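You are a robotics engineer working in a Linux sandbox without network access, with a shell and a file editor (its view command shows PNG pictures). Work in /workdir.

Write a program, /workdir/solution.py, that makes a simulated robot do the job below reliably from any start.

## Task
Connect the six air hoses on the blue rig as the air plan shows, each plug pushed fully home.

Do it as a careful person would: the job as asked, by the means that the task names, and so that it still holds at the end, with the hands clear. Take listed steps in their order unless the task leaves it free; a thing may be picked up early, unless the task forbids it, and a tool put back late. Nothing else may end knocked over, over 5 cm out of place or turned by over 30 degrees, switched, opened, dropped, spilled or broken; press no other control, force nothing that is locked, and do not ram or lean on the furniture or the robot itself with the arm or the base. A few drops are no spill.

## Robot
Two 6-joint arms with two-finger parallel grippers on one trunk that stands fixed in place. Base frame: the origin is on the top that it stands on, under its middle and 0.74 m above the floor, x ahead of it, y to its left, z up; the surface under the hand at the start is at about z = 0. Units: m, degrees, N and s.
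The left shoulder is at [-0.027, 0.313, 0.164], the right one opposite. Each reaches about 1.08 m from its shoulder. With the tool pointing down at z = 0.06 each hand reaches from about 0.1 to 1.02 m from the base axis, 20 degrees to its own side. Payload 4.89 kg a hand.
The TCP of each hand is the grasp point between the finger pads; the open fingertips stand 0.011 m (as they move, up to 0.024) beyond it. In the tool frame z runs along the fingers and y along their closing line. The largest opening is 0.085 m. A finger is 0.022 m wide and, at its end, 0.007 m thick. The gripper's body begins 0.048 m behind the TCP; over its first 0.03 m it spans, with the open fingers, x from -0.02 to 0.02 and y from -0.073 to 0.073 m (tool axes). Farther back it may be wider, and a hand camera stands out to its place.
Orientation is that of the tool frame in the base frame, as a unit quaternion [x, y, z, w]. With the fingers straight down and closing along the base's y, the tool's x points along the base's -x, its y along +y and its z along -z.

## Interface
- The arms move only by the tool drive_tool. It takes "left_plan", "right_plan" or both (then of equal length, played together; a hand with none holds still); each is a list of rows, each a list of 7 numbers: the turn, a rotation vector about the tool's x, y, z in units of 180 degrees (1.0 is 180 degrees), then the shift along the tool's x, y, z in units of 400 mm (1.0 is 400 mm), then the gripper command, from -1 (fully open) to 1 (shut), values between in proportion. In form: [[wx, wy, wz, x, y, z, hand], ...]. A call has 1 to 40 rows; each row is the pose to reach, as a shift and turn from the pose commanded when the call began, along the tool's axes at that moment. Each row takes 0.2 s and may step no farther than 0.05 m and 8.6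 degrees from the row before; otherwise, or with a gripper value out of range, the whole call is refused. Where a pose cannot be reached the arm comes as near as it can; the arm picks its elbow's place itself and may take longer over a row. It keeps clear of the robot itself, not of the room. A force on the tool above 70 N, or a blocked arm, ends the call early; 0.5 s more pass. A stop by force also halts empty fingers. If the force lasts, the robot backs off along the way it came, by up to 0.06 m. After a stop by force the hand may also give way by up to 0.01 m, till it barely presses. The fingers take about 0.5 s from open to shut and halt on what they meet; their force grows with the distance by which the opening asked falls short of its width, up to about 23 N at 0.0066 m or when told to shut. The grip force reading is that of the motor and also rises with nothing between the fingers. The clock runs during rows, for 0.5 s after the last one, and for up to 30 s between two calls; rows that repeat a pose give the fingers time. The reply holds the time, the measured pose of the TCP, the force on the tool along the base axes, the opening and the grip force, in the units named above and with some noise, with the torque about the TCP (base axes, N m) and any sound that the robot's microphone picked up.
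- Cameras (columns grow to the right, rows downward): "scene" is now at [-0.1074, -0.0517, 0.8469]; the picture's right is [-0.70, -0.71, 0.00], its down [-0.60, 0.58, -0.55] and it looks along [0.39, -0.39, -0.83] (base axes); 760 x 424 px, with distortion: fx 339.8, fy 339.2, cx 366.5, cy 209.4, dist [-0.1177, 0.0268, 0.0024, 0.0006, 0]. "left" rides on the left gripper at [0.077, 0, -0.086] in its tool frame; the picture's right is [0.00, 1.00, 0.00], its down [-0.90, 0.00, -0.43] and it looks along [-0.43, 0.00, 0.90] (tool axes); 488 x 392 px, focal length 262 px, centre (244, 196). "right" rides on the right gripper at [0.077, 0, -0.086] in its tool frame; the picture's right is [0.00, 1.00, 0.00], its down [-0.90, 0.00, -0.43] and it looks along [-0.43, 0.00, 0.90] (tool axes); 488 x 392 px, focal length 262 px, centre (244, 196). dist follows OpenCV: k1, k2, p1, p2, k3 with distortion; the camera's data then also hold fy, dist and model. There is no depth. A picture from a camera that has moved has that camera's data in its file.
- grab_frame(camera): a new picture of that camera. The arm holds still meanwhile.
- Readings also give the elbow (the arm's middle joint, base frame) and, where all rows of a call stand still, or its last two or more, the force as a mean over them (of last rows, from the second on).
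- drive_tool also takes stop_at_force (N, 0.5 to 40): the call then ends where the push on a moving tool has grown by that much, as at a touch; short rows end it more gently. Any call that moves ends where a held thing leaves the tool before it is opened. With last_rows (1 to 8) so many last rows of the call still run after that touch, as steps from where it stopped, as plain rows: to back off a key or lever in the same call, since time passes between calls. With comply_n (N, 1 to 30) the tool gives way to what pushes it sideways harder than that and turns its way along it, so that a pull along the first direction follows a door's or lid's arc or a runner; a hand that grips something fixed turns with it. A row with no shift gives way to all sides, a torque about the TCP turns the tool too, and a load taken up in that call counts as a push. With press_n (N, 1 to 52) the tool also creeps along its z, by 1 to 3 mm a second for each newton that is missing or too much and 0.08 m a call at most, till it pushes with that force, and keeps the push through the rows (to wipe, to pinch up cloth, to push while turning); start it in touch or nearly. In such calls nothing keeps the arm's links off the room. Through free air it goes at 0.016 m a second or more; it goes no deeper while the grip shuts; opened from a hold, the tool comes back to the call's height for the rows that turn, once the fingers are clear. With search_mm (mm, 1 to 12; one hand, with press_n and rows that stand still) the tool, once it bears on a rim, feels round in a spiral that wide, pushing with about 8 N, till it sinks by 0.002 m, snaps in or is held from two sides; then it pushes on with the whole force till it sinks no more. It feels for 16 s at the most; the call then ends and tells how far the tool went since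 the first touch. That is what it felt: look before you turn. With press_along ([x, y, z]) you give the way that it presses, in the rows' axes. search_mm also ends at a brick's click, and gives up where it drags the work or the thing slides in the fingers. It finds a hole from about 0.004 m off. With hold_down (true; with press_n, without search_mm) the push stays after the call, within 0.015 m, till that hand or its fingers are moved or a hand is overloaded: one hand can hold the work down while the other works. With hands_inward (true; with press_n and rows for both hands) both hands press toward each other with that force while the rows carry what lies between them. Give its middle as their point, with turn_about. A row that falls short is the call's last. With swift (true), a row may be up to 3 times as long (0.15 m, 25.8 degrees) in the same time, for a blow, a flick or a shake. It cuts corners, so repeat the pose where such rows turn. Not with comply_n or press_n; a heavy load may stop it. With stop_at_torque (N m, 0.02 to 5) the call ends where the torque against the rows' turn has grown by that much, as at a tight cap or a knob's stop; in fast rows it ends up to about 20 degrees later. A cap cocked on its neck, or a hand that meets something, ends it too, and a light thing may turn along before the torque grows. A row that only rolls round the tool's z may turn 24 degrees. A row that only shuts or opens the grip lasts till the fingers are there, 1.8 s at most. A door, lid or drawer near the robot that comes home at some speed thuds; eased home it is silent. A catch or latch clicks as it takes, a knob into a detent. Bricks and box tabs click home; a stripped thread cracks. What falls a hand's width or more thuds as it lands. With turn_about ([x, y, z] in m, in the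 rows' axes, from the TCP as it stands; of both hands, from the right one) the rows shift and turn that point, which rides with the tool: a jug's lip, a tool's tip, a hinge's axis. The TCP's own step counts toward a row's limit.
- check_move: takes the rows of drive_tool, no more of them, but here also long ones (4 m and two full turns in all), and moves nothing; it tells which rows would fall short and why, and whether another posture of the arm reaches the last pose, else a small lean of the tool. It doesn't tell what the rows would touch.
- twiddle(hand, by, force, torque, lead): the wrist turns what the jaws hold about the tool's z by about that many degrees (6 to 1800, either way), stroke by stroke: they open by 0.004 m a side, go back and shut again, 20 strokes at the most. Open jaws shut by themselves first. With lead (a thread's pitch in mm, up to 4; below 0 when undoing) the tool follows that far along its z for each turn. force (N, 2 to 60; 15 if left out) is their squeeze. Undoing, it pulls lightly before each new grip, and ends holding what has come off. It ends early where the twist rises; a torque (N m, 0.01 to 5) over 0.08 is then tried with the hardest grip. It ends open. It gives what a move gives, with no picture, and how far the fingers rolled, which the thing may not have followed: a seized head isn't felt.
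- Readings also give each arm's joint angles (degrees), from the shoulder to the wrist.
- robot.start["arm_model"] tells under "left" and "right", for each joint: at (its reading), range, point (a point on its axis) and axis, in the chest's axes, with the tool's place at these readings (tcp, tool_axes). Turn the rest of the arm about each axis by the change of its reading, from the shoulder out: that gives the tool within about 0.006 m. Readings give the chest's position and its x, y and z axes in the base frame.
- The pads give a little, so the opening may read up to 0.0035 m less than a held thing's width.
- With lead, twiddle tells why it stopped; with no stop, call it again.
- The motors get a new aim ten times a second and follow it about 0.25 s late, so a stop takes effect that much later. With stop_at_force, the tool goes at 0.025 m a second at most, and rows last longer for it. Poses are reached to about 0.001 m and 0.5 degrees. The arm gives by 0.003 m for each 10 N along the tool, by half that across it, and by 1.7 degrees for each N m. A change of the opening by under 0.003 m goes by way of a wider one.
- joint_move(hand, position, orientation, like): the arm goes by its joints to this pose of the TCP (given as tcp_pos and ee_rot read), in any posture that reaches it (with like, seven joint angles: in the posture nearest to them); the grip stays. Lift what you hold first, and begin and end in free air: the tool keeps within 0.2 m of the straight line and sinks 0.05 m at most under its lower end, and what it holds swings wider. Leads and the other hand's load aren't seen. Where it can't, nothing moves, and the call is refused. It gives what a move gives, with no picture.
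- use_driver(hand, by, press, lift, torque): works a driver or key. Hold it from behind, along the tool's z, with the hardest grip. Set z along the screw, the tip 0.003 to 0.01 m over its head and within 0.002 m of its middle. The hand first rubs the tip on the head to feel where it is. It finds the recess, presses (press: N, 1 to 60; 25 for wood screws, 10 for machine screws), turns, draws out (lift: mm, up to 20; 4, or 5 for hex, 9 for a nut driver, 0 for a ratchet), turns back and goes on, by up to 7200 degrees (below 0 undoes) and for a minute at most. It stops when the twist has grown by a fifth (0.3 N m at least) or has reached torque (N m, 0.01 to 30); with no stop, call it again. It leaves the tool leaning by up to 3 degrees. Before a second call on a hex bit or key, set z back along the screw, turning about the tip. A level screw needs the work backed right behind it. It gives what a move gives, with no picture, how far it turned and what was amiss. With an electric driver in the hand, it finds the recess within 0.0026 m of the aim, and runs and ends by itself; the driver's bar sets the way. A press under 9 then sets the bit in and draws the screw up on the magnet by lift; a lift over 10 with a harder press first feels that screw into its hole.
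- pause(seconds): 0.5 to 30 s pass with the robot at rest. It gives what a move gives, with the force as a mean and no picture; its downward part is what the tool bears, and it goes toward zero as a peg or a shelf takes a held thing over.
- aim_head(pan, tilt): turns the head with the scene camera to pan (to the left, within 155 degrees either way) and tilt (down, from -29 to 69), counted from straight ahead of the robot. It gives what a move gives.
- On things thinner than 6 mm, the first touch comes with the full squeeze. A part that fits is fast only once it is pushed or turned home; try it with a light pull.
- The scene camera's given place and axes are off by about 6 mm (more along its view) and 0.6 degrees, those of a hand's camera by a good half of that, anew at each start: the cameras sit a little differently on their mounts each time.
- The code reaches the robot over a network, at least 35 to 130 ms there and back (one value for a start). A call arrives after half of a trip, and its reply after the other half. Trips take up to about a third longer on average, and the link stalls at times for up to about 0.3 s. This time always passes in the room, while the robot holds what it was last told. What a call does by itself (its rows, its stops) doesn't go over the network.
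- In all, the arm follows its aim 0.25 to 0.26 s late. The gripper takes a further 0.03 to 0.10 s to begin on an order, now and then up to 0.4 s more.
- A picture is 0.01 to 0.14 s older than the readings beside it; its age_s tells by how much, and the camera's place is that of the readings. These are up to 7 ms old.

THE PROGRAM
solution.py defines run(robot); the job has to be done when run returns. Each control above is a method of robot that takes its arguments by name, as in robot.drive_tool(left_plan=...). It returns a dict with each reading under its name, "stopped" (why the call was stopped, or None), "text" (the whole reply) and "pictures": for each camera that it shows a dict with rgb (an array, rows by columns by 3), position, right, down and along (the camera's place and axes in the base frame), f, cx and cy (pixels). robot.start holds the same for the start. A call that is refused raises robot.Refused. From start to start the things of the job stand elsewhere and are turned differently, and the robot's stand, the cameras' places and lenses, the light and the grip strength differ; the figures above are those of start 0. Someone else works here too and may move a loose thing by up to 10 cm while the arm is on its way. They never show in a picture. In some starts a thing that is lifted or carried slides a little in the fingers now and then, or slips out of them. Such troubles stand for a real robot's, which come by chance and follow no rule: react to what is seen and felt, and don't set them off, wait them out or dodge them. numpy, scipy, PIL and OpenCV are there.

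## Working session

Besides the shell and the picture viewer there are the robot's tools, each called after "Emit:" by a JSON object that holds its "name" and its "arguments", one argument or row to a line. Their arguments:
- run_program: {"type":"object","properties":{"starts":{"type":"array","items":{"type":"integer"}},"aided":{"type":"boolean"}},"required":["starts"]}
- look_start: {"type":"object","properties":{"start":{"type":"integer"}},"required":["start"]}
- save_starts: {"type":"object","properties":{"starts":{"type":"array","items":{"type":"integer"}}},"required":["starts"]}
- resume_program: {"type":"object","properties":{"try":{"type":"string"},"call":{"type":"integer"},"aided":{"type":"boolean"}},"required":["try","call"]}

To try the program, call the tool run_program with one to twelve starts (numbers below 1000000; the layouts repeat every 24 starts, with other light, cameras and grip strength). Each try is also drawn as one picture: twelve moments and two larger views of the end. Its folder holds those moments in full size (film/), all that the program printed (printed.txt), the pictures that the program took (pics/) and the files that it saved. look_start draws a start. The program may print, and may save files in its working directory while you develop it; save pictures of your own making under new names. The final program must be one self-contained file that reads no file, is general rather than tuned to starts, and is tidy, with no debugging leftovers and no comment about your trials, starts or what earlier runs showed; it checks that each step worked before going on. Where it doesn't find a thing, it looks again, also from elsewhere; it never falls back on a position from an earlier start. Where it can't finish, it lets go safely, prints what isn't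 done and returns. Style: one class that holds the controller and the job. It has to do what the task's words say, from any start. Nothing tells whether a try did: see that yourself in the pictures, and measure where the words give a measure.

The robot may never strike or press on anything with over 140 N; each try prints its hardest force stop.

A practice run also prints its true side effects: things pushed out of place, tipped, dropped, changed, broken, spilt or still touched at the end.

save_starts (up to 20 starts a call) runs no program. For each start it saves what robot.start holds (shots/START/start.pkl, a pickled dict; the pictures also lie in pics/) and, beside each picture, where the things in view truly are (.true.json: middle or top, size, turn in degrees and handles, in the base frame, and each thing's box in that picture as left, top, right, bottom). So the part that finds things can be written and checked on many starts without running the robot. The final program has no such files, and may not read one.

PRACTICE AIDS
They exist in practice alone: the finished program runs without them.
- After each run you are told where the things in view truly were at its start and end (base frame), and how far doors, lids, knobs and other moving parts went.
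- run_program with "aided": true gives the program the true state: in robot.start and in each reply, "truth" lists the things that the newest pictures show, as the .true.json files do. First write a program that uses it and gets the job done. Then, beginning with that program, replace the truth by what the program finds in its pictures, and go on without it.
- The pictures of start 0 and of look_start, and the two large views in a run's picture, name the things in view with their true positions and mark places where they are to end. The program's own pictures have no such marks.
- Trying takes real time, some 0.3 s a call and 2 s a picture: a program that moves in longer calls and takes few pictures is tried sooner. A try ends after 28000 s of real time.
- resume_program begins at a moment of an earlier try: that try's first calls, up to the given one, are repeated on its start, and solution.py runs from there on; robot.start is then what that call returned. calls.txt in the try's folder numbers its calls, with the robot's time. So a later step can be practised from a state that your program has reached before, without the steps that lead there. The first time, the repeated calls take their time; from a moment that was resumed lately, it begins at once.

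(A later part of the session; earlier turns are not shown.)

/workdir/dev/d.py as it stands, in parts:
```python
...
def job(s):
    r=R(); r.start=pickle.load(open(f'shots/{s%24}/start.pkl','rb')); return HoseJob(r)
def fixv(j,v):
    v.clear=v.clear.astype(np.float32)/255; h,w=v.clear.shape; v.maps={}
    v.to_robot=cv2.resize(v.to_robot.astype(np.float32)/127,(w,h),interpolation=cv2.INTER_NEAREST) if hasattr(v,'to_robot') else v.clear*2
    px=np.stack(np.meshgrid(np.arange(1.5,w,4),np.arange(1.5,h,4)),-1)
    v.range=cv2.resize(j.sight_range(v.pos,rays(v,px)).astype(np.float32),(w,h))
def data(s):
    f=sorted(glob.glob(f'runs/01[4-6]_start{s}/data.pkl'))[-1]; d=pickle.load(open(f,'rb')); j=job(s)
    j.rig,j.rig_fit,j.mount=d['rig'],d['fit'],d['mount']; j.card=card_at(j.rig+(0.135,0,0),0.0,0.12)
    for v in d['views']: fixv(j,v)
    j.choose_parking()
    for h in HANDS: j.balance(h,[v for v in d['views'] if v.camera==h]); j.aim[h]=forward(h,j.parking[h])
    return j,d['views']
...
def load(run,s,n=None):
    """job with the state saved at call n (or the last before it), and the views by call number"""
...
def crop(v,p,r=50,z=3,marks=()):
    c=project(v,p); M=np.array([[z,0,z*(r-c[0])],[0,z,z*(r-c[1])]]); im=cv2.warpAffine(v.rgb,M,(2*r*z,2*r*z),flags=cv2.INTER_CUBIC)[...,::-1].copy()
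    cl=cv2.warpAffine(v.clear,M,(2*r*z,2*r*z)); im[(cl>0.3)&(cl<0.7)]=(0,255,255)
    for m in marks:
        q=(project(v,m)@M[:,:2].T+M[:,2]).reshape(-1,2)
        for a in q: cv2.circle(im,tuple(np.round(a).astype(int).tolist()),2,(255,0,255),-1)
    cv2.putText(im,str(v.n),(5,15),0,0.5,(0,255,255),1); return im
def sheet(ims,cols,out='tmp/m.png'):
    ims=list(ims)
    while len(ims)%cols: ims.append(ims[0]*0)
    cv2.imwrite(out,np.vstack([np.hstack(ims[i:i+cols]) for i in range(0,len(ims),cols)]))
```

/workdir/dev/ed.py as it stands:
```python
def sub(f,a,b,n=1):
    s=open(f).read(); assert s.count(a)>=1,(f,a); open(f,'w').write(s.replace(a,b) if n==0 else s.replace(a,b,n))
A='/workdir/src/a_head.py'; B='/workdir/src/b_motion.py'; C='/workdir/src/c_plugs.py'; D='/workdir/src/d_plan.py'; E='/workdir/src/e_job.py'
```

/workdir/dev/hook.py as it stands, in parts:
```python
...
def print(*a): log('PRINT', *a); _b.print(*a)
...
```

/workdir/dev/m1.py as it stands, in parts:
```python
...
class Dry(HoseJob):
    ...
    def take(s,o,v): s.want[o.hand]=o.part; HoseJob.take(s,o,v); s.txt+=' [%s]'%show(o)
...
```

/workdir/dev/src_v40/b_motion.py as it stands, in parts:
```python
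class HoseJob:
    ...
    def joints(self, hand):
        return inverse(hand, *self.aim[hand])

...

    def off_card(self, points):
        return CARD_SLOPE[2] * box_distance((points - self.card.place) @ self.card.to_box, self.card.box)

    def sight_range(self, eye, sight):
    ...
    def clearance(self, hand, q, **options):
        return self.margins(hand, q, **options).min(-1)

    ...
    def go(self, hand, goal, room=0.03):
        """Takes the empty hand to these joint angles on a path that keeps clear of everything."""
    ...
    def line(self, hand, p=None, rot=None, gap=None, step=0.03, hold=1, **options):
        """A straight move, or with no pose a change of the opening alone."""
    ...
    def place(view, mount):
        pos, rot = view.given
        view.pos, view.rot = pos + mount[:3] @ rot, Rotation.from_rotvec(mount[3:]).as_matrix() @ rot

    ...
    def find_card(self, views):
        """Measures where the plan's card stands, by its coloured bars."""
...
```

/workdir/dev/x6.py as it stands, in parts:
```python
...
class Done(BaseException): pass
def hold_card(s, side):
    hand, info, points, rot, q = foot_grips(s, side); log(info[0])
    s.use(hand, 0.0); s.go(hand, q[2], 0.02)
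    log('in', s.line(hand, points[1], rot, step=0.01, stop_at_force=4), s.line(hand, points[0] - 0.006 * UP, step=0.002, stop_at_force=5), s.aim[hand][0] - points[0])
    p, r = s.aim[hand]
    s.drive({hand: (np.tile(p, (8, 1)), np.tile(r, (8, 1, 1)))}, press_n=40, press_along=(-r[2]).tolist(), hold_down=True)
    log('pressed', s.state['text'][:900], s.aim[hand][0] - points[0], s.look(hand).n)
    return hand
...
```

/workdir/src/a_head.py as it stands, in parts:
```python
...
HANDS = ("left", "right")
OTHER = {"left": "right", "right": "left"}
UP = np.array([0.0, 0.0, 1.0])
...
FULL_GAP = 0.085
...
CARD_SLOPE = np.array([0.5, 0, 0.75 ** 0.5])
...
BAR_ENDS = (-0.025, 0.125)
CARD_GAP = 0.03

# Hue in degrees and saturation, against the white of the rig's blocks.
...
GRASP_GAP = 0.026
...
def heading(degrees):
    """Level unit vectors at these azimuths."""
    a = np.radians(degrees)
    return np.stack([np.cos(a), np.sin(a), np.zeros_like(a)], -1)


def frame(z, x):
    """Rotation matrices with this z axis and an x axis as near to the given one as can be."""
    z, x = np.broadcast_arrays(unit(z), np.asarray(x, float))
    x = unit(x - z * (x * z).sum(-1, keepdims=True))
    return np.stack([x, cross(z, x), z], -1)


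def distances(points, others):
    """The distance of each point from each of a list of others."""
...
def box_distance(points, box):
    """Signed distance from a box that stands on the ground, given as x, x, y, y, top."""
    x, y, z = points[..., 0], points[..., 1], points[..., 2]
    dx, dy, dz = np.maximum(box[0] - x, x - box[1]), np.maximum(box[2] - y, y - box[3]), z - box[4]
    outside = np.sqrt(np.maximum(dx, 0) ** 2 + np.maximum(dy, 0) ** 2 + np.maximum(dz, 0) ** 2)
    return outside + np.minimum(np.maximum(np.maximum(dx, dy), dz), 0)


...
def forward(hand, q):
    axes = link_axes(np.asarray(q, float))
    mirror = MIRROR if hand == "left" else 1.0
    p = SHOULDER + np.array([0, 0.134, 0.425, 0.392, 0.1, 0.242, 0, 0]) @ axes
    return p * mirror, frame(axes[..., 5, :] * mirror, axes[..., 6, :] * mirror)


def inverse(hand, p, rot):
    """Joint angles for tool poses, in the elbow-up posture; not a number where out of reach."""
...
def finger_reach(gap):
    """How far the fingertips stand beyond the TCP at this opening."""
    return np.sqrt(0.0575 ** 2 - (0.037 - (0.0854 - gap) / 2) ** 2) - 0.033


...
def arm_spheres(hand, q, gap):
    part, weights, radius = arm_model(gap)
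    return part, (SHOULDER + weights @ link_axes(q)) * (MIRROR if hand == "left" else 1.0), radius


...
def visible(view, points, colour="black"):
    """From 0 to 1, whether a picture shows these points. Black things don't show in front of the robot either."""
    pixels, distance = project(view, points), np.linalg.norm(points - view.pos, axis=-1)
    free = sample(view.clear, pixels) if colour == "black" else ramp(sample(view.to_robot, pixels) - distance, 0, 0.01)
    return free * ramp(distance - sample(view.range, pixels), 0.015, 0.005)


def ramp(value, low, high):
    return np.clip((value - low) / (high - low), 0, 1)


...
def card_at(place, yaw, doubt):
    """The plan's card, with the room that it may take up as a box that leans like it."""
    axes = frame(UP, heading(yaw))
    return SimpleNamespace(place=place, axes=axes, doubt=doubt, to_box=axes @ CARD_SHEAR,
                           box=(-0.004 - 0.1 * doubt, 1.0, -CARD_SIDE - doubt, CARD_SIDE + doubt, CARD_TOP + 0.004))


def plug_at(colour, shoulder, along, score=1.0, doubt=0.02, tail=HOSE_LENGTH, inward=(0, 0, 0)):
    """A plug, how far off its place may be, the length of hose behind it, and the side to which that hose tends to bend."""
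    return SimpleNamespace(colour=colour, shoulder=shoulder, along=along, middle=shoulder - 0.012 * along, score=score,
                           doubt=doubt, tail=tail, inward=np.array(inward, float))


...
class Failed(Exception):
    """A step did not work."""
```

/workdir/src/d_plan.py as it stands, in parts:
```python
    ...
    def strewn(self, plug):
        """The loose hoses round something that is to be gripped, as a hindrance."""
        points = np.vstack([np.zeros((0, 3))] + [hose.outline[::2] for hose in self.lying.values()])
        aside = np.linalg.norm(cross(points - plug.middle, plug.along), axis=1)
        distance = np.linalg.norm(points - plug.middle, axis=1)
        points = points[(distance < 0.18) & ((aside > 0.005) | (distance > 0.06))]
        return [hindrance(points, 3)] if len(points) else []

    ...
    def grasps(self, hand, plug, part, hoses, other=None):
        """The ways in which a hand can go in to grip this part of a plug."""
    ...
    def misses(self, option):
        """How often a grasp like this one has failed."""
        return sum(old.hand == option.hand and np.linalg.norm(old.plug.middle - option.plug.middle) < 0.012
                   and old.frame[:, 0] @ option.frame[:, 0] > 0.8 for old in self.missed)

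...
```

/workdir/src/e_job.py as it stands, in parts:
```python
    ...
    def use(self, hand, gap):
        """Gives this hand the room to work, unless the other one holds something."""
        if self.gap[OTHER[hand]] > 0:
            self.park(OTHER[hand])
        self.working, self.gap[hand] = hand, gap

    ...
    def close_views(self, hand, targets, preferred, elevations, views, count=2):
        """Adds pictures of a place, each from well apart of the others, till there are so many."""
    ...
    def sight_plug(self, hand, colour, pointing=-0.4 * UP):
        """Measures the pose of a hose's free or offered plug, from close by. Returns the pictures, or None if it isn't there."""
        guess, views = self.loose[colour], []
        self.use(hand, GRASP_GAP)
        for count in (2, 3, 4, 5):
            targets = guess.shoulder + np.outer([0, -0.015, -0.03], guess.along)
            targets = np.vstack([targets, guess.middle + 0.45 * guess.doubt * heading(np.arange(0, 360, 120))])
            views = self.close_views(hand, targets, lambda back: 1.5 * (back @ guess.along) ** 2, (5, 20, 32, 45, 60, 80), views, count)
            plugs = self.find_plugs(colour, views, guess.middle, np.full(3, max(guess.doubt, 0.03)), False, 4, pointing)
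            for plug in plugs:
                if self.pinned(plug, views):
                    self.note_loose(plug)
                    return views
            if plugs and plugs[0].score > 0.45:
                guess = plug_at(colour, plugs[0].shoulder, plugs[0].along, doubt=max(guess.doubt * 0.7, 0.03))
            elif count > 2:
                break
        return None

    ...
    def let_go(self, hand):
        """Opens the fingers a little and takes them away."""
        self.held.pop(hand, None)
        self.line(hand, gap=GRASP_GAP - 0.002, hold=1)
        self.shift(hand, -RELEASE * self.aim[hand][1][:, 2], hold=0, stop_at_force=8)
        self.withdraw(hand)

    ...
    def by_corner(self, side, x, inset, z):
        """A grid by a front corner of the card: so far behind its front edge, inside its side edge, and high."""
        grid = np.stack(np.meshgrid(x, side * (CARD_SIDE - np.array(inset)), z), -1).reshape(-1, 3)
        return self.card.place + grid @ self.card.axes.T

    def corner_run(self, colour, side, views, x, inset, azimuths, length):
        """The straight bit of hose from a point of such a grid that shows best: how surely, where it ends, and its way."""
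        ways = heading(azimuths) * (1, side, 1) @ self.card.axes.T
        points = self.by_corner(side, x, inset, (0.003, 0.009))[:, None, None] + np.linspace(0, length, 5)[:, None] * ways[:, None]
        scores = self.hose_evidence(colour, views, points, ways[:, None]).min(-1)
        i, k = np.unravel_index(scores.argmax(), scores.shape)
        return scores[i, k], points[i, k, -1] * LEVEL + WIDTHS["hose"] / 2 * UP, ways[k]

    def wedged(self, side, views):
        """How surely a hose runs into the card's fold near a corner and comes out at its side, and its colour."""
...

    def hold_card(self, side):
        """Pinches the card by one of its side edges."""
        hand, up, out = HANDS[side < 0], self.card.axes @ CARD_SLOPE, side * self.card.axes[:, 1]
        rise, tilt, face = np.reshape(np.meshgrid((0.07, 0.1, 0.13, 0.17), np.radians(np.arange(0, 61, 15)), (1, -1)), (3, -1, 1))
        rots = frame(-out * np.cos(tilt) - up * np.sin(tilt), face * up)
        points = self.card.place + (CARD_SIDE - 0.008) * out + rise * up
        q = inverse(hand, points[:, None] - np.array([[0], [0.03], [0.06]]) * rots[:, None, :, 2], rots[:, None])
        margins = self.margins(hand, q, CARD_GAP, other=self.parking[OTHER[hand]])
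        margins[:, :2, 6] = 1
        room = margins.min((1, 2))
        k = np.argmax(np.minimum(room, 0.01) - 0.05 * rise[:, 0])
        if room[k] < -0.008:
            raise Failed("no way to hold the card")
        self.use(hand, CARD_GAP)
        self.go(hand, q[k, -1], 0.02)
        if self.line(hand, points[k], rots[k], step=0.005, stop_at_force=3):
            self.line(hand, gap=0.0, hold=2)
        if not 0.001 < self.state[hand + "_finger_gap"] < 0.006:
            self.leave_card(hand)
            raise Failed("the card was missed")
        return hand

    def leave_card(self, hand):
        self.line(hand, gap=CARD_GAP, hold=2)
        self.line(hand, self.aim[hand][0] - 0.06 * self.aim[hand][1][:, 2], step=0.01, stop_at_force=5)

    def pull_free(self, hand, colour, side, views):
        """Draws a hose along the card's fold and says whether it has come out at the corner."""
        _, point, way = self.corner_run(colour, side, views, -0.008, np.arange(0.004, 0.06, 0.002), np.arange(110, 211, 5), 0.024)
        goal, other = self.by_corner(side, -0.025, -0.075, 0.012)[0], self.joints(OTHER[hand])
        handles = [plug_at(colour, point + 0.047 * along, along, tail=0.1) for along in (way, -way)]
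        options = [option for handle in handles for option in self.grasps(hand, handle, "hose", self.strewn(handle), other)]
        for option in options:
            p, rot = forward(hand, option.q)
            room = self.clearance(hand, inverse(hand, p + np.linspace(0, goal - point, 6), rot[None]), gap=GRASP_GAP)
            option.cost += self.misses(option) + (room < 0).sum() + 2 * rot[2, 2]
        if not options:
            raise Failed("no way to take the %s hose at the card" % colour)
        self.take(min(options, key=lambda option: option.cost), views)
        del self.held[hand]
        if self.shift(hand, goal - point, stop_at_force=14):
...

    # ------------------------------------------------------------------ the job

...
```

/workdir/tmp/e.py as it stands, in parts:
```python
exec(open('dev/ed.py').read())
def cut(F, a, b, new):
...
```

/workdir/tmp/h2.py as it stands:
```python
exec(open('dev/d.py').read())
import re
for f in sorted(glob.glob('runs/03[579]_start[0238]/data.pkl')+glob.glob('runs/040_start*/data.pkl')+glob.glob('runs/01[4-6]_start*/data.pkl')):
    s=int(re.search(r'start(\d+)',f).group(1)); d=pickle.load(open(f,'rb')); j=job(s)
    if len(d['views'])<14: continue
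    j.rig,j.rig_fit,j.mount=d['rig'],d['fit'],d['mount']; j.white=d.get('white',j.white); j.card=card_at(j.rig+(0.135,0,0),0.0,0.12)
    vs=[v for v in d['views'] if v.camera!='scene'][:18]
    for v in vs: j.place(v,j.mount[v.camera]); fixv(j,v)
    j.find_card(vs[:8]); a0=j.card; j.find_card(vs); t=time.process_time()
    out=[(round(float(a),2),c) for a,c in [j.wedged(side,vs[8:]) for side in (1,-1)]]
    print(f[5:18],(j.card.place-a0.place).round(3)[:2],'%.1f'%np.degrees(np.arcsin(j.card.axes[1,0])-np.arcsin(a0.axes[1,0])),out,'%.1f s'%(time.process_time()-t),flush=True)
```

```bash
cd /workdir && for s in 0 3 8 12; do echo == $s; grep -vE "find_plugs|calibrate|^   #|^(left|right)_|^chest|^head|^time" runs/042_start$s/log.txt | cut -c1-150 | awk '!/^X/ || NR%2==0' ; done
```

```text
== 0
done 95 s {}
== 3
(np.float64(0.009), np.float64(0.06), np.float64(60.0), np.float64(45.0), np.float64(315.0), np.int64(0))
in True False [ 0.0004 -0.0002 -0.0021]
pressed time: 134.4
right joints allow a turn about the tool's z of: [20.0, -320.0]
  take #57 l hose lean0 f+1 c-4.06 UNREADY from85 gap 0.0042 (0 s)
inset 0.04225688514504683
X 2 went 5.7 F [-0.04 -2.14  0.02] Fo [-2.8, 1.4, 37.4] do [ 0.1 -0.1  0. ] 0.0042 False None
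X 4 went 10.5 F [-0.31 -3.53  0.14] Fo [-1.9, 2.8, 38.3] do [0.2 0.2 0. ] 0.0042 False 62
X 6 went 16.1 F [ 2.16 -5.9  -0.19] Fo [-1.9, 2.0, 38.3] do [0.3 0.4 0. ] 0.0042 False None
X 8 went 21.5 F [ 2.01 -7.66 -0.04] Fo [-2.4, 4.9, 40.8] do [0.5 0.7 0. ] 0.0042 False 67
X 10 went 27.0 F [  3.25 -11.17  -0.13] Fo [-3.2, 4.8, 41.6] do [0.5 0.9 0. ] 0.0042 False None
X 12 went 32.5 F [  3.03 -13.86  -0.96] Fo [-3.3, 6.6, 42.1] do [ 0.5  1.3 -0.3] 0.0042 False 72
X 14 went 38.5 F [  2.55 -12.41  -0.79] Fo [-2.5, 6.4, 42.9] do [ 0.5  1.6 -0.3] 0.0042 False None
X 16 went 44.6 F [  1.43 -10.87  -1.15] Fo [-2.8, 8.1, 40.8] do [ 0.6  1.8 -0.3] 0.0042 False 77
X 18 went 51.8 F [ 1.29 -8.93 -0.52] Fo [-1.6, 8.3, 41.5] do [0.6 1.9 0. ] 0.0042 False None
X 20 went 57.7 F [ 0.66 -9.44 -0.76] Fo [-1.6, 8.4, 42.2] do [0.8 1.8 0. ] 0.0042 False 82
X 22 went 66.0 F [ 0.03 -0.06 -0.38] Fo [-1.6, 7.4, 42.3] do [0.9 1.6 0. ] 0.0039 False None
X 24 went 72.4 F [-0.03 -0.05  0.22] Fo [-1.6, 6.6, 41.6] do [ 0.7  1.2 -0.1] 0.0039 False 87
X 26 went 78.2 F [ 0.24 -0.03 -0.08] Fo [-1.5, 5.6, 41.0] do [ 0.8  0.9 -0.1] 0.0039 False None
X 28 went 84.1 F [-0.16 -0.06 -0.3 ] Fo [-0.9, 5.1, 40.7] do [ 1.   0.8 -0.1] 0.0039 False 92
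X 30 went 90.3 F [-0.03  0.11 -0.16] Fo [-0.9, 4.7, 40.5] do [ 1.   0.6 -0.1] 0.0039 False None
X 32 went 96.0 F [ 0.04  0.11 -0.26] Fo [-1.5, 5.1, 40.8] do [ 1.1  0.4 -0.1] 0.0039 False 97
X 34 went 101.9 F [-0.44 -0.09 -0.1 ] Fo [-1.3, 3.7, 41.5] do [ 1.2  0.  -0.1] 0.0039 False None
X 36 went 107.7 F [-0.24 -0.53 -0.69] Fo [-1.4, 2.6, 41.3] do [ 1.3 -0.1 -0.1] 0.0039 False 102
X 38 went 113.5 F [ 0.4  -0.09 -0.15] Fo [0.2, 3.4, 39.6] do [ 1.3 -0.2 -0.1] 0.0039 False None
end 108 109
ar_corner(side) for side in (1, -1)]):
            ~~~~~~~~~~~~~~~~~^^^^^^
  File "solution.py", line 1970, in clear_corner
    if self.pull_free(hand, colour, side, views):
       ~~~~~~~~~~~~~~^^^^^^^^^^^^^^^^^^^^^^^^^^^
  File "solution.py", line 2345, in pull_free
    raise Done
<run_path>.Done

done 157 s {}
== 8
(np.float64(0.009), np.float64(0.06), np.float64(60.0), np.float64(45.0), np.float64(225.0), np.int64(0))
in True False [-0.001   0.0012 -0.002 ]
pressed time: 123.2
left joints allow a turn about the tool's z of: [180.0, -160.0]
  take #54 r hose lean-0 f+1 c-5.73 UNREADY from191 gap 0.0052 (0 s)
inset 0.016256885145046807
X 2 went 5.7 F [-1.39  4.08  2.92] Fo [-3.0, -2.1, 36.8] do [ 0.6 -0.2  0.1] 0.0052 False None
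X 4 went 11.3 F [2.1  8.4  1.48] Fo [-3.0, -1.9, 37.8] do [ 0.7 -0.4  0. ] 0.0052 False 59
X 6 went 17.2 F [ 2.7  11.4   1.34] Fo [-3.4, -4.1, 37.6] do [ 0.6 -0.9 -0.1] 0.0052 False None
X 8 went 22.5 F [ 2.08 13.3   0.02] Fo [-3.3, -6.6, 37.5] do [ 0.6 -1.5 -0.1] 0.0052 False 64
X 10 went 28.0 F [ 2.43 14.4   0.3 ] Fo [-3.1, -6.2, 38.0] do [ 0.7 -1.8 -0.1] 0.0052 False None
X 12 went 34.0 F [ 2.6  15.75  0.07] Fo [-3.5, -7.5, 40.5] do [ 0.7 -2.  -0.2] 0.0052 False 69
X 14 went 39.1 F [ 2.11 18.5  -0.7 ] Fo [-2.8, -10.2, 40.4] do [ 0.7 -3.1 -0.2] 0.0056 False None
X 16 went 49.7 F [-0.57 -0.26  0.23] Fo [-2.6, -12.6, 41.4] do [ 0.7 -3.6 -0.1] 0.005 False 74
X 18 went 55.4 F [-0.27  0.08  0.16] Fo [-2.5, -9.9, 40.7] do [ 0.8 -3.1 -0.2] 0.005 False None
X 20 went 62.2 F [0.09 0.25 0.29] Fo [-2.4, -10.1, 40.0] do [ 1.  -2.6 -0.2] 0.005 False 79
X 22 went 68.3 F [-0.02  0.38  0.37] Fo [-2.2, -7.4, 40.6] do [ 1.2 -2.3 -0.1] 0.005 False None
X 24 went 75.0 F [0.   0.32 0.14] Fo [-1.4, -6.4, 39.6] do [ 1.3 -2.  -0.1] 0.005 False 84
X 26 went 81.5 F [0.09 0.01 0.1 ] Fo [-0.8, -5.3, 39.7] do [ 1.6 -1.3 -0.1] 0.005 False None
X 28 went 87.0 F [-0.2   0.21  0.37] Fo [-1.5, -4.9, 39.9] do [ 1.6 -1.  -0.1] 0.005 False 89
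X 30 went 93.5 F [0.42 0.02 0.13] Fo [-1.2, -3.9, 40.7] do [ 1.5 -1.   0. ] 0.005 False None
end 94 95
ar_corner(side) for side in (1, -1)]):
            ~~~~~~~~~~~~~~~~~^^^^^^
  File "solution.py", line 1970, in clear_corner
    if self.pull_free(hand, colour, side, views):
       ~~~~~~~~~~~~~~^^^^^^^^^^^^^^^^^^^^^^^^^^^
  File "solution.py", line 2345, in pull_free
    raise Done
<run_path>.Done

done 138 s {}
== 12
(np.float64(0.008), np.float64(0.1), np.float64(120.0), np.float64(45.0), np.float64(315.0), np.int64(6))
in True False [-0.0005  0.0004 -0.0021]
pressed time: 136.1
right joints allow a turn about the tool's z of: [270.0, -70.0]
  take #59 l hose lean0 f+1 c-5.71 UNREADY from6 gap 0.0054 (0 s)
inset 0.023472963553338583
X 2 went 5.9 F [ 1.36 -2.78 -0.01] Fo [0.5, 2.2, 37.9] do [0. 0. 0.] 0.0052 False None
X 4 went 12.1 F [ 2.   -5.28 -1.33] Fo [-1.6, 0.8, 39.1] do [0.  0.1 0. ] 0.0059 False 64
X 6 went 16.6 F [  4.18 -10.12  -1.06] Fo [-3.3, 1.8, 38.8] do [-0.1  0.5  0.1] 0.0059 False None
X 8 went 21.9 F [  4.28 -14.03  -0.98] Fo [-2.2, 4.0, 40.0] do [-0.3  1.2 -0.2] 0.0059 False 69
X 10 went 27.8 F [  4.65 -15.95  -1.07] Fo [-3.1, 7.0, 39.2] do [-0.4  1.8 -0.2] 0.0059 False None
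X 12 went 35.1 F [  2.69 -11.09  -2.19] Fo [-3.0, 8.6, 39.5] do [-0.4  2.2 -0.1] 0.0059 False 74
X 14 went 44.3 F [ 0.    0.39 -0.2 ] Fo [-2.5, 5.3, 39.4] do [-0.2  1.8 -0.1] 0.0059 False None
X 16 went 48.7 F [ 0.3   0.1  -0.17] Fo [-2.1, 4.5, 38.6] do [-0.1  1.4 -0.2] 0.0059 False 79
X 18 went 56.0 F [ 0.41 -0.03 -0.33] Fo [-1.6, 4.8, 38.9] do [ 0.   1.2 -0.2] 0.0059 False None
X 20 went 61.4 F [-0.13  0.25 -0.03] Fo [-1.9, 4.1, 38.7] do [ 0.1  1.  -0.2] 0.0059 False 84
X 22 went 66.9 F [ 0.22  0.04 -0.13] Fo [-1.9, 3.9, 38.9] do [ 0.1  0.9 -0.2] 0.0059 False None
X 24 went 74.0 F [ 0.19 -0.36  0.07] Fo [-1.7, 3.4, 38.6] do [-0.1  0.9 -0.2] 0.0059 False 89
X 26 went 79.6 F [ 0.25 -0.03 -0.08] Fo [-1.9, 2.7, 38.5] do [ 0.   0.7 -0.2] 0.0059 False None
X 28 went 86.4 F [-0.1  0.1 -0.2] Fo [-1.9, 1.5, 38.4] do [ 0.   0.7 -0.2] 0.0059 False 94
X 30 went 91.6 F [0.24 0.29 0.  ] Fo [-0.5, 1.3, 38.6] do [ 0.   0.6 -0.2] 0.0059 False None
X 32 went 98.8 F [0.31 0.14 0.01] Fo [-1.9, 1.3, 39.8] do [ 0.1  0.5 -0.2] 0.0059 False 99
end 102 103
ar_corner(side) for side in (1, -1)]):
            ~~~~~~~~~~~~~~~~~^^^^^^
  File "solution.py", line 1970, in clear_corner
    if self.pull_free(hand, colour, side, views):
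       ~~~~~~~~~~~~~~^^^^^^^^^^^^^^^^^^^^^^^^^^^
  File "solution.py", line 2345, in pull_free
    raise Done
<run_path>.Done

done 152 s {}
```

```bash
cd /workdir && cat > tmp/h5.py <<'E'
exec(open('dev/d.py').read())
d=pickle.load(open(f'runs/042_start0/data.pkl','rb')); j=job(0)
j.rig,j.rig_fit,j.mount,j.white=d['rig'],d['fit'],d['mount'],d['white']; j.card=card_at(j.rig+(0.135,0,0),0.0,0.12)
vs=[v for v in d['views'] if v.camera!='scene']
for v in vs: j.place(v,j.mount[v.camera]); fixv(j,v)
j.find_card(vs); print(len(vs),j.card.place,j.wedged(-1,vs[8:]),j.wedged(-1,vs))
for run in (((-0.002, 0.002), np.arange(0.008, 0.06, 0.002), np.arange(150, 211, 10), 0.016),((0.008, 0.012, 0.016), np.arange(-0.03, 0.005, 0.002), np.arange(90, 240, 10), 0.008),(np.arange(-0.008, 0.007, 0.002), 0, np.arange(240, 291, 10), 0.018)): print(j.corner_run('blue',-1,vs[8:],*run))
corner=j.by_corner(-1,0,0,0)[0]
best=sorted([v for v in vs if visible(v,corner+UP*0.01-0.02*j.card.axes[:,0],'blue')>0.2],key=lambda v:np.linalg.norm(v.pos-corner))[:4]
sheet([crop(v,corner,r=50,z=3,marks=[corner]) for v in best],4)
E
python3 tmp/h5.py
```

```text
21 [ 0.4973 -0.649  -0.    ] (np.float64(0.42368553812342025), 'blue') (np.float64(0.24837312494002908), 'blue')
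(np.float64(0.7776681073271813), array([ 0.4594, -0.8258,  0.003 ]), array([-0.9938,  0.1115,  0.    ]))
(np.float64(0.42368553812342025), array([ 0.4769, -0.867 ,  0.003 ]), array([-0.5934, -0.8049,  0.    ]))
(np.float64(0.0), array([ 0.4588, -0.8403,  0.003 ]), array([-0.4003,  0.9164,  0.    ]))
```

View /workdir/tmp/m.png

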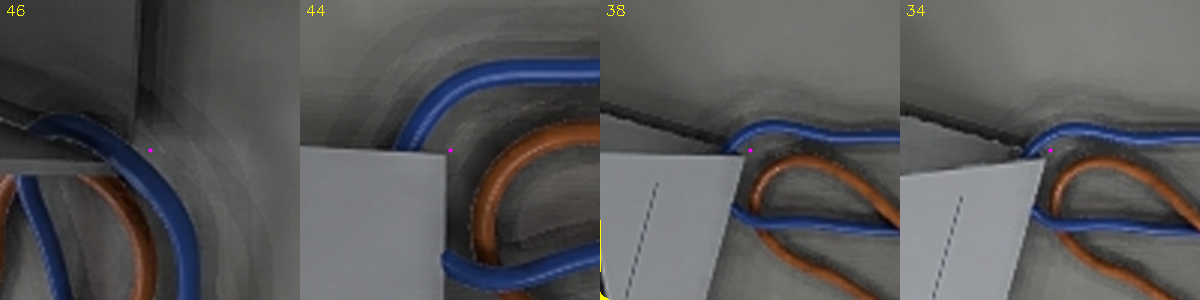

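```bash
cd /workdir && cat > tmp/e1.py <<'E'
exec(open('dev/ed.py').read())
s=open(E).read(); a=s.index('    def hold_card('); b=s.index('    # ------------------------------------------------------------------ the job')
s=s[:a]+'''    def hold_card(self, side):
        """Presses the card's foot to the table with the fingertips, from one side. Returns the places on the way in."""
        hand, grid = HANDS[side < 0], np.meshgrid((0.06, 0.08, 0.1), (60, 90, 120), np.radians((30, 45, 60)), np.arange(0, 360, 45))
        back, azimuth, lean, roll = np.reshape(grid, (4, -1))
        out = heading(azimuth) * (1, side, 1) @ self.card.axes.T
        rots = frame(-out * np.sin(lean)[:, None] - UP * np.cos(lean)[:, None], out) @ frame(UP, heading(roll))
        tips = self.by_corner(side, 0, 0.014, 0.003) + np.outer(back, self.card.axes[:, 0])
        tips[:, 2] += np.abs(rots[:, 2, :2]) @ (0.011, 0.007)
        ways = (tips - finger_reach(0) * rots[..., 2])[:, None] + [0.01 * UP + 0.05 * side * self.card.axes[:, 1], 0.01 * UP, 0 * UP]
        q = np.nan_to_num(inverse(hand, ways, rots[:, None]))
        margins = self.margins(hand, q, 0.001, other=self.parking[OTHER[hand]])[..., 1:11]
        _, centres, radius = arm_spheres(hand, q, 0.001)
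        margins[..., 5] = np.minimum(self.off_card(centres, 0.012) - radius, centres[..., 2] - radius + 0.003).min(-1)
        room = margins.min((1, 2))
        k = np.argmax(np.minimum(room, 0.006) - 0.01 * lean - 0.03 * back)
        if room[k] < -0.002:
            raise Failed("no way to hold the card")
        self.use(hand, 0.0)
        self.go(hand, q[k, 0], 0.02)
        if not self.line(hand, ways[k, 1], step=0.01, stop_at_force=4) or self.line(hand, ways[k, 2] - 0.008 * UP, step=0.002, stop_at_force=5):
            self.leave_card(hand, ways[k])
            raise Failed("the card was missed")
        self.line(hand, hold=7, press_n=40, press_along=(-rots[k, 2]).tolist(), hold_down=True)
        return ways[k]

    def leave_card(self, hand, way):
        for point in way[[1, 1, 0]]:
            self.line(hand, point, step=0.01)

    def pull_free(self, hand, colour, side, views):
        """Draws a hose slowly along the card's fold and says whether it has come out at the corner."""
        _, point, way = self.corner_run(colour, side, views, -0.008, np.arange(0.004, 0.06, 0.002), np.arange(110, 211, 5), 0.02)
        pull, other = self.by_corner(side, -0.02, -0.07, 0.006)[0] - point, self.joints(OTHER[hand])
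        handles = [plug_at(colour, point + 0.047 * along, along, tail=0.1) for along in (way, -way)]
        options = [option for handle in handles for option in self.grasps(hand, handle, "hose", self.strewn(handle), other)]
        for option in options:
            p, rot = forward(hand, option.q)
            room = self.clearance(hand, inverse(hand, p + np.linspace(0, pull, 6), rot[None]), gap=GRASP_GAP)
            option.cost += self.misses(option) + 2 * (room < 0).sum() + 6 * rot[2, 2]
        if not options:
            raise Failed("no way to take the %s hose at the card" % colour)
        self.take(min(options, key=lambda option: option.cost), views)
        del self.held[hand]
        whole = all(self.line(hand, point, step=0.001, hold=3, stop_at_force=30)
                    for point in self.aim[hand][0] + np.linspace(pull / 5, pull, 5))
        free = whole and self.state[hand + "_finger_gap"] > 0.002 and np.linalg.norm(self.state[hand + "_contact_force"]) < 3.5
        self.let_go(hand)
        return free

    def clear_corner(self, side):
        """Frees a hose that is wedged in a corner of the card, while the other hand holds the card. Says whether there was one."""
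        hand, way, targets = HANDS[side < 0], None, self.by_corner(side, (-0.04, 0.01), (-0.02, 0.04), 0.005)
        corner, suspect = self.by_corner(side, 0, 0, 0), self.wedged(side, self.overview)
        near = any(distances(hose.line, corner).min() < 0.03 for hose in self.lying.values())
        for _ in range(5 if near or suspect[0] > 0.02 else 0):
            try:
                self.use(hand, FULL_GAP)
                views = self.close_views(hand, targets, lambda back: -2 * back[:, 2] + 6 * ramp(back[:, 0], 0, 1), (45, 60, 75, 88), [])
                if way is None:
                    score, colour = max(suspect, self.wedged(side, views))
                    if score < 0.2:
                        break
                    way = self.hold_card(-side)
                if self.pull_free(hand, colour, side, views):
                    break
            except Failed as trouble:
                print("%s; trying again" % trouble)
        if way is not None:
            self.leave_card(OTHER[hand], way)
        self.gap[OTHER[hand]] = FULL_GAP
        return way is not None

'''+s[b:]
s=s.replace("((0.008, 0.012, 0.016), np.arange(-0.03, 0.005, 0.002)","((0.004, 0.008, 0.012), np.arange(-0.03, 0.005, 0.002)")
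open(E,'w').write(s)
sub(B,'''    def off_card(self, points):
        return CARD_SLOPE[2] * box_distance((points - self.card.place) @ self.card.to_box, self.card.box)
''','''    def off_card(self, points, depth=1.0):
        """The distance from the card's face and what lies up to this depth behind it."""
        box = self.card.box
        return CARD_SLOPE[2] * box_distance((points - self.card.place) @ self.card.to_box, (box[0], depth, *box[2:]))
''')
sub(A,'CARD_GAP = 0.03\n','')
sub(E,'''        for point in way[[1, 1, 0]]:
            self.line(hand, point, step=0.01)
''','''        for point in way[[1, 1, 0]]:
            self.line(hand, point, step=0.01)
        self.gap[hand] = GRASP_GAP
''')
sub(E,'''        self.gap[OTHER[hand]] = FULL_GAP
        return way''','''        return way''')
sub(E,'''        self.use(hand, 0.0)
        self.go(hand, q[k, 0], 0.02)
        if not self.line(hand, ways[k, 1], step=0.01, stop_at_force=4) or self.line(hand, ways[k, 2] - 0.008 * UP, step=0.002, stop_at_force=5):
''','''        self.use(hand, GRASP_GAP)
        self.go(hand, q[k, 0], 0.02)
        self.line(hand, gap=0.0)
        arrived = self.line(hand, ways[k, 1], step=0.01, stop_at_force=4)
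        if not arrived or self.line(hand, ways[k, 2] - 0.008 * UP, step=0.002, stop_at_force=5):
''')
E
python3 tmp/e1.py; sed -i "s#for f in sorted(.*#for f in sorted(glob.glob('runs/035_start*/data.pkl')+glob.glob('runs/03[789]_start[0249]/data.pkl')+glob.glob('runs/04[12]_start0/data.pkl')):#" tmp/h2.py; python3 tmp/h2.py | cut -c1-100; grep -n "def joints\|joint angles" dev/m1.py dev/d.py; cat dev/x5.py | head -3
```

```text
035_start12/d [-0.001  0.002] -0.8 [(0.91, 'red'), (0.0, 'yellow')] 1.2 s
035_start13/d [0. 0.] 0.0 [(0.0, 'yellow'), (0.0, 'yellow')] 1.2 s
035_start14/d [ 0.    -0.002] 0.0 [(0.0, 'yellow'), (0.0, 'yellow')] 1.2 s
035_start17/d [0. 0.] 0.0 [(0.0, 'yellow'), (0.0, 'yellow')] 1.2 s
035_start2/da [0.001 0.   ] 0.4 [(0.0, 'yellow'), (0.0, 'green')] 1.5 s
035_start21/d [0. 0.] -0.4 [(0.0, 'yellow'), (0.0, 'yellow')] 1.6 s
035_start3/da [0. 0.] 0.0 [(0.72, 'black'), (0.0, 'yellow')] 1.8 s
035_start4/da [0. 0.] 0.0 [(0.0, 'yellow'), (0.0, 'yellow')] 1.3 s
035_start6/da [0. 0.] 1.2 [(0.0, 'yellow'), (0.0, 'yellow')] 1.1 s
035_start7/da [0. 0.] 0.0 [(0.0, 'yellow'), (0.0, 'yellow')] 1.3 s
035_start8/da [0. 0.] 0.0 [(0.0, 'yellow'), (0.77, 'blue')] 1.2 s
035_start9/da [0. 0.] 0.0 [(0.0, 'yellow'), (0.0, 'yellow')] 1.4 s
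037_start0/da [0.    0.002] 0.4 [(0.0, 'yellow'), (0.19, 'blue')] 1.4 s
038_start0/da [-0.002  0.004] 0.0 [(0.0, 'yellow'), (0.61, 'blue')] 1.1 s
039_start2/da [0. 0.] 0.0 [(0.0, 'yellow'), (0.0, 'green')] 1.5 s
039_start4/da [0. 0.] 0.4 [(0.0, 'yellow'), (0.0, 'yellow')] 1.7 s
039_start9/da [ 0.001 -0.002] 0.8 [(0.0, 'yellow'), (0.0, 'yellow')] 1.5 s
041_start0/da [-0.001  0.002] 0.4 [(0.0, 'yellow'), (0.34, 'blue')] 1.6 s
042_start0/da [0.    0.002] 0.0 [(0.0, 'yellow'), (0.1, 'blue')] 1.6 s
_wrap('wedged', lambda s, r, *a: str(r))
_wrap('hold_card', lambda s, r, *a: '%s gap %s pic %d' % (r, s.state[r + '_finger_gap'], s.look(r).n))
_wrap('pull_free', lambda s, r, *a: str(r))
```

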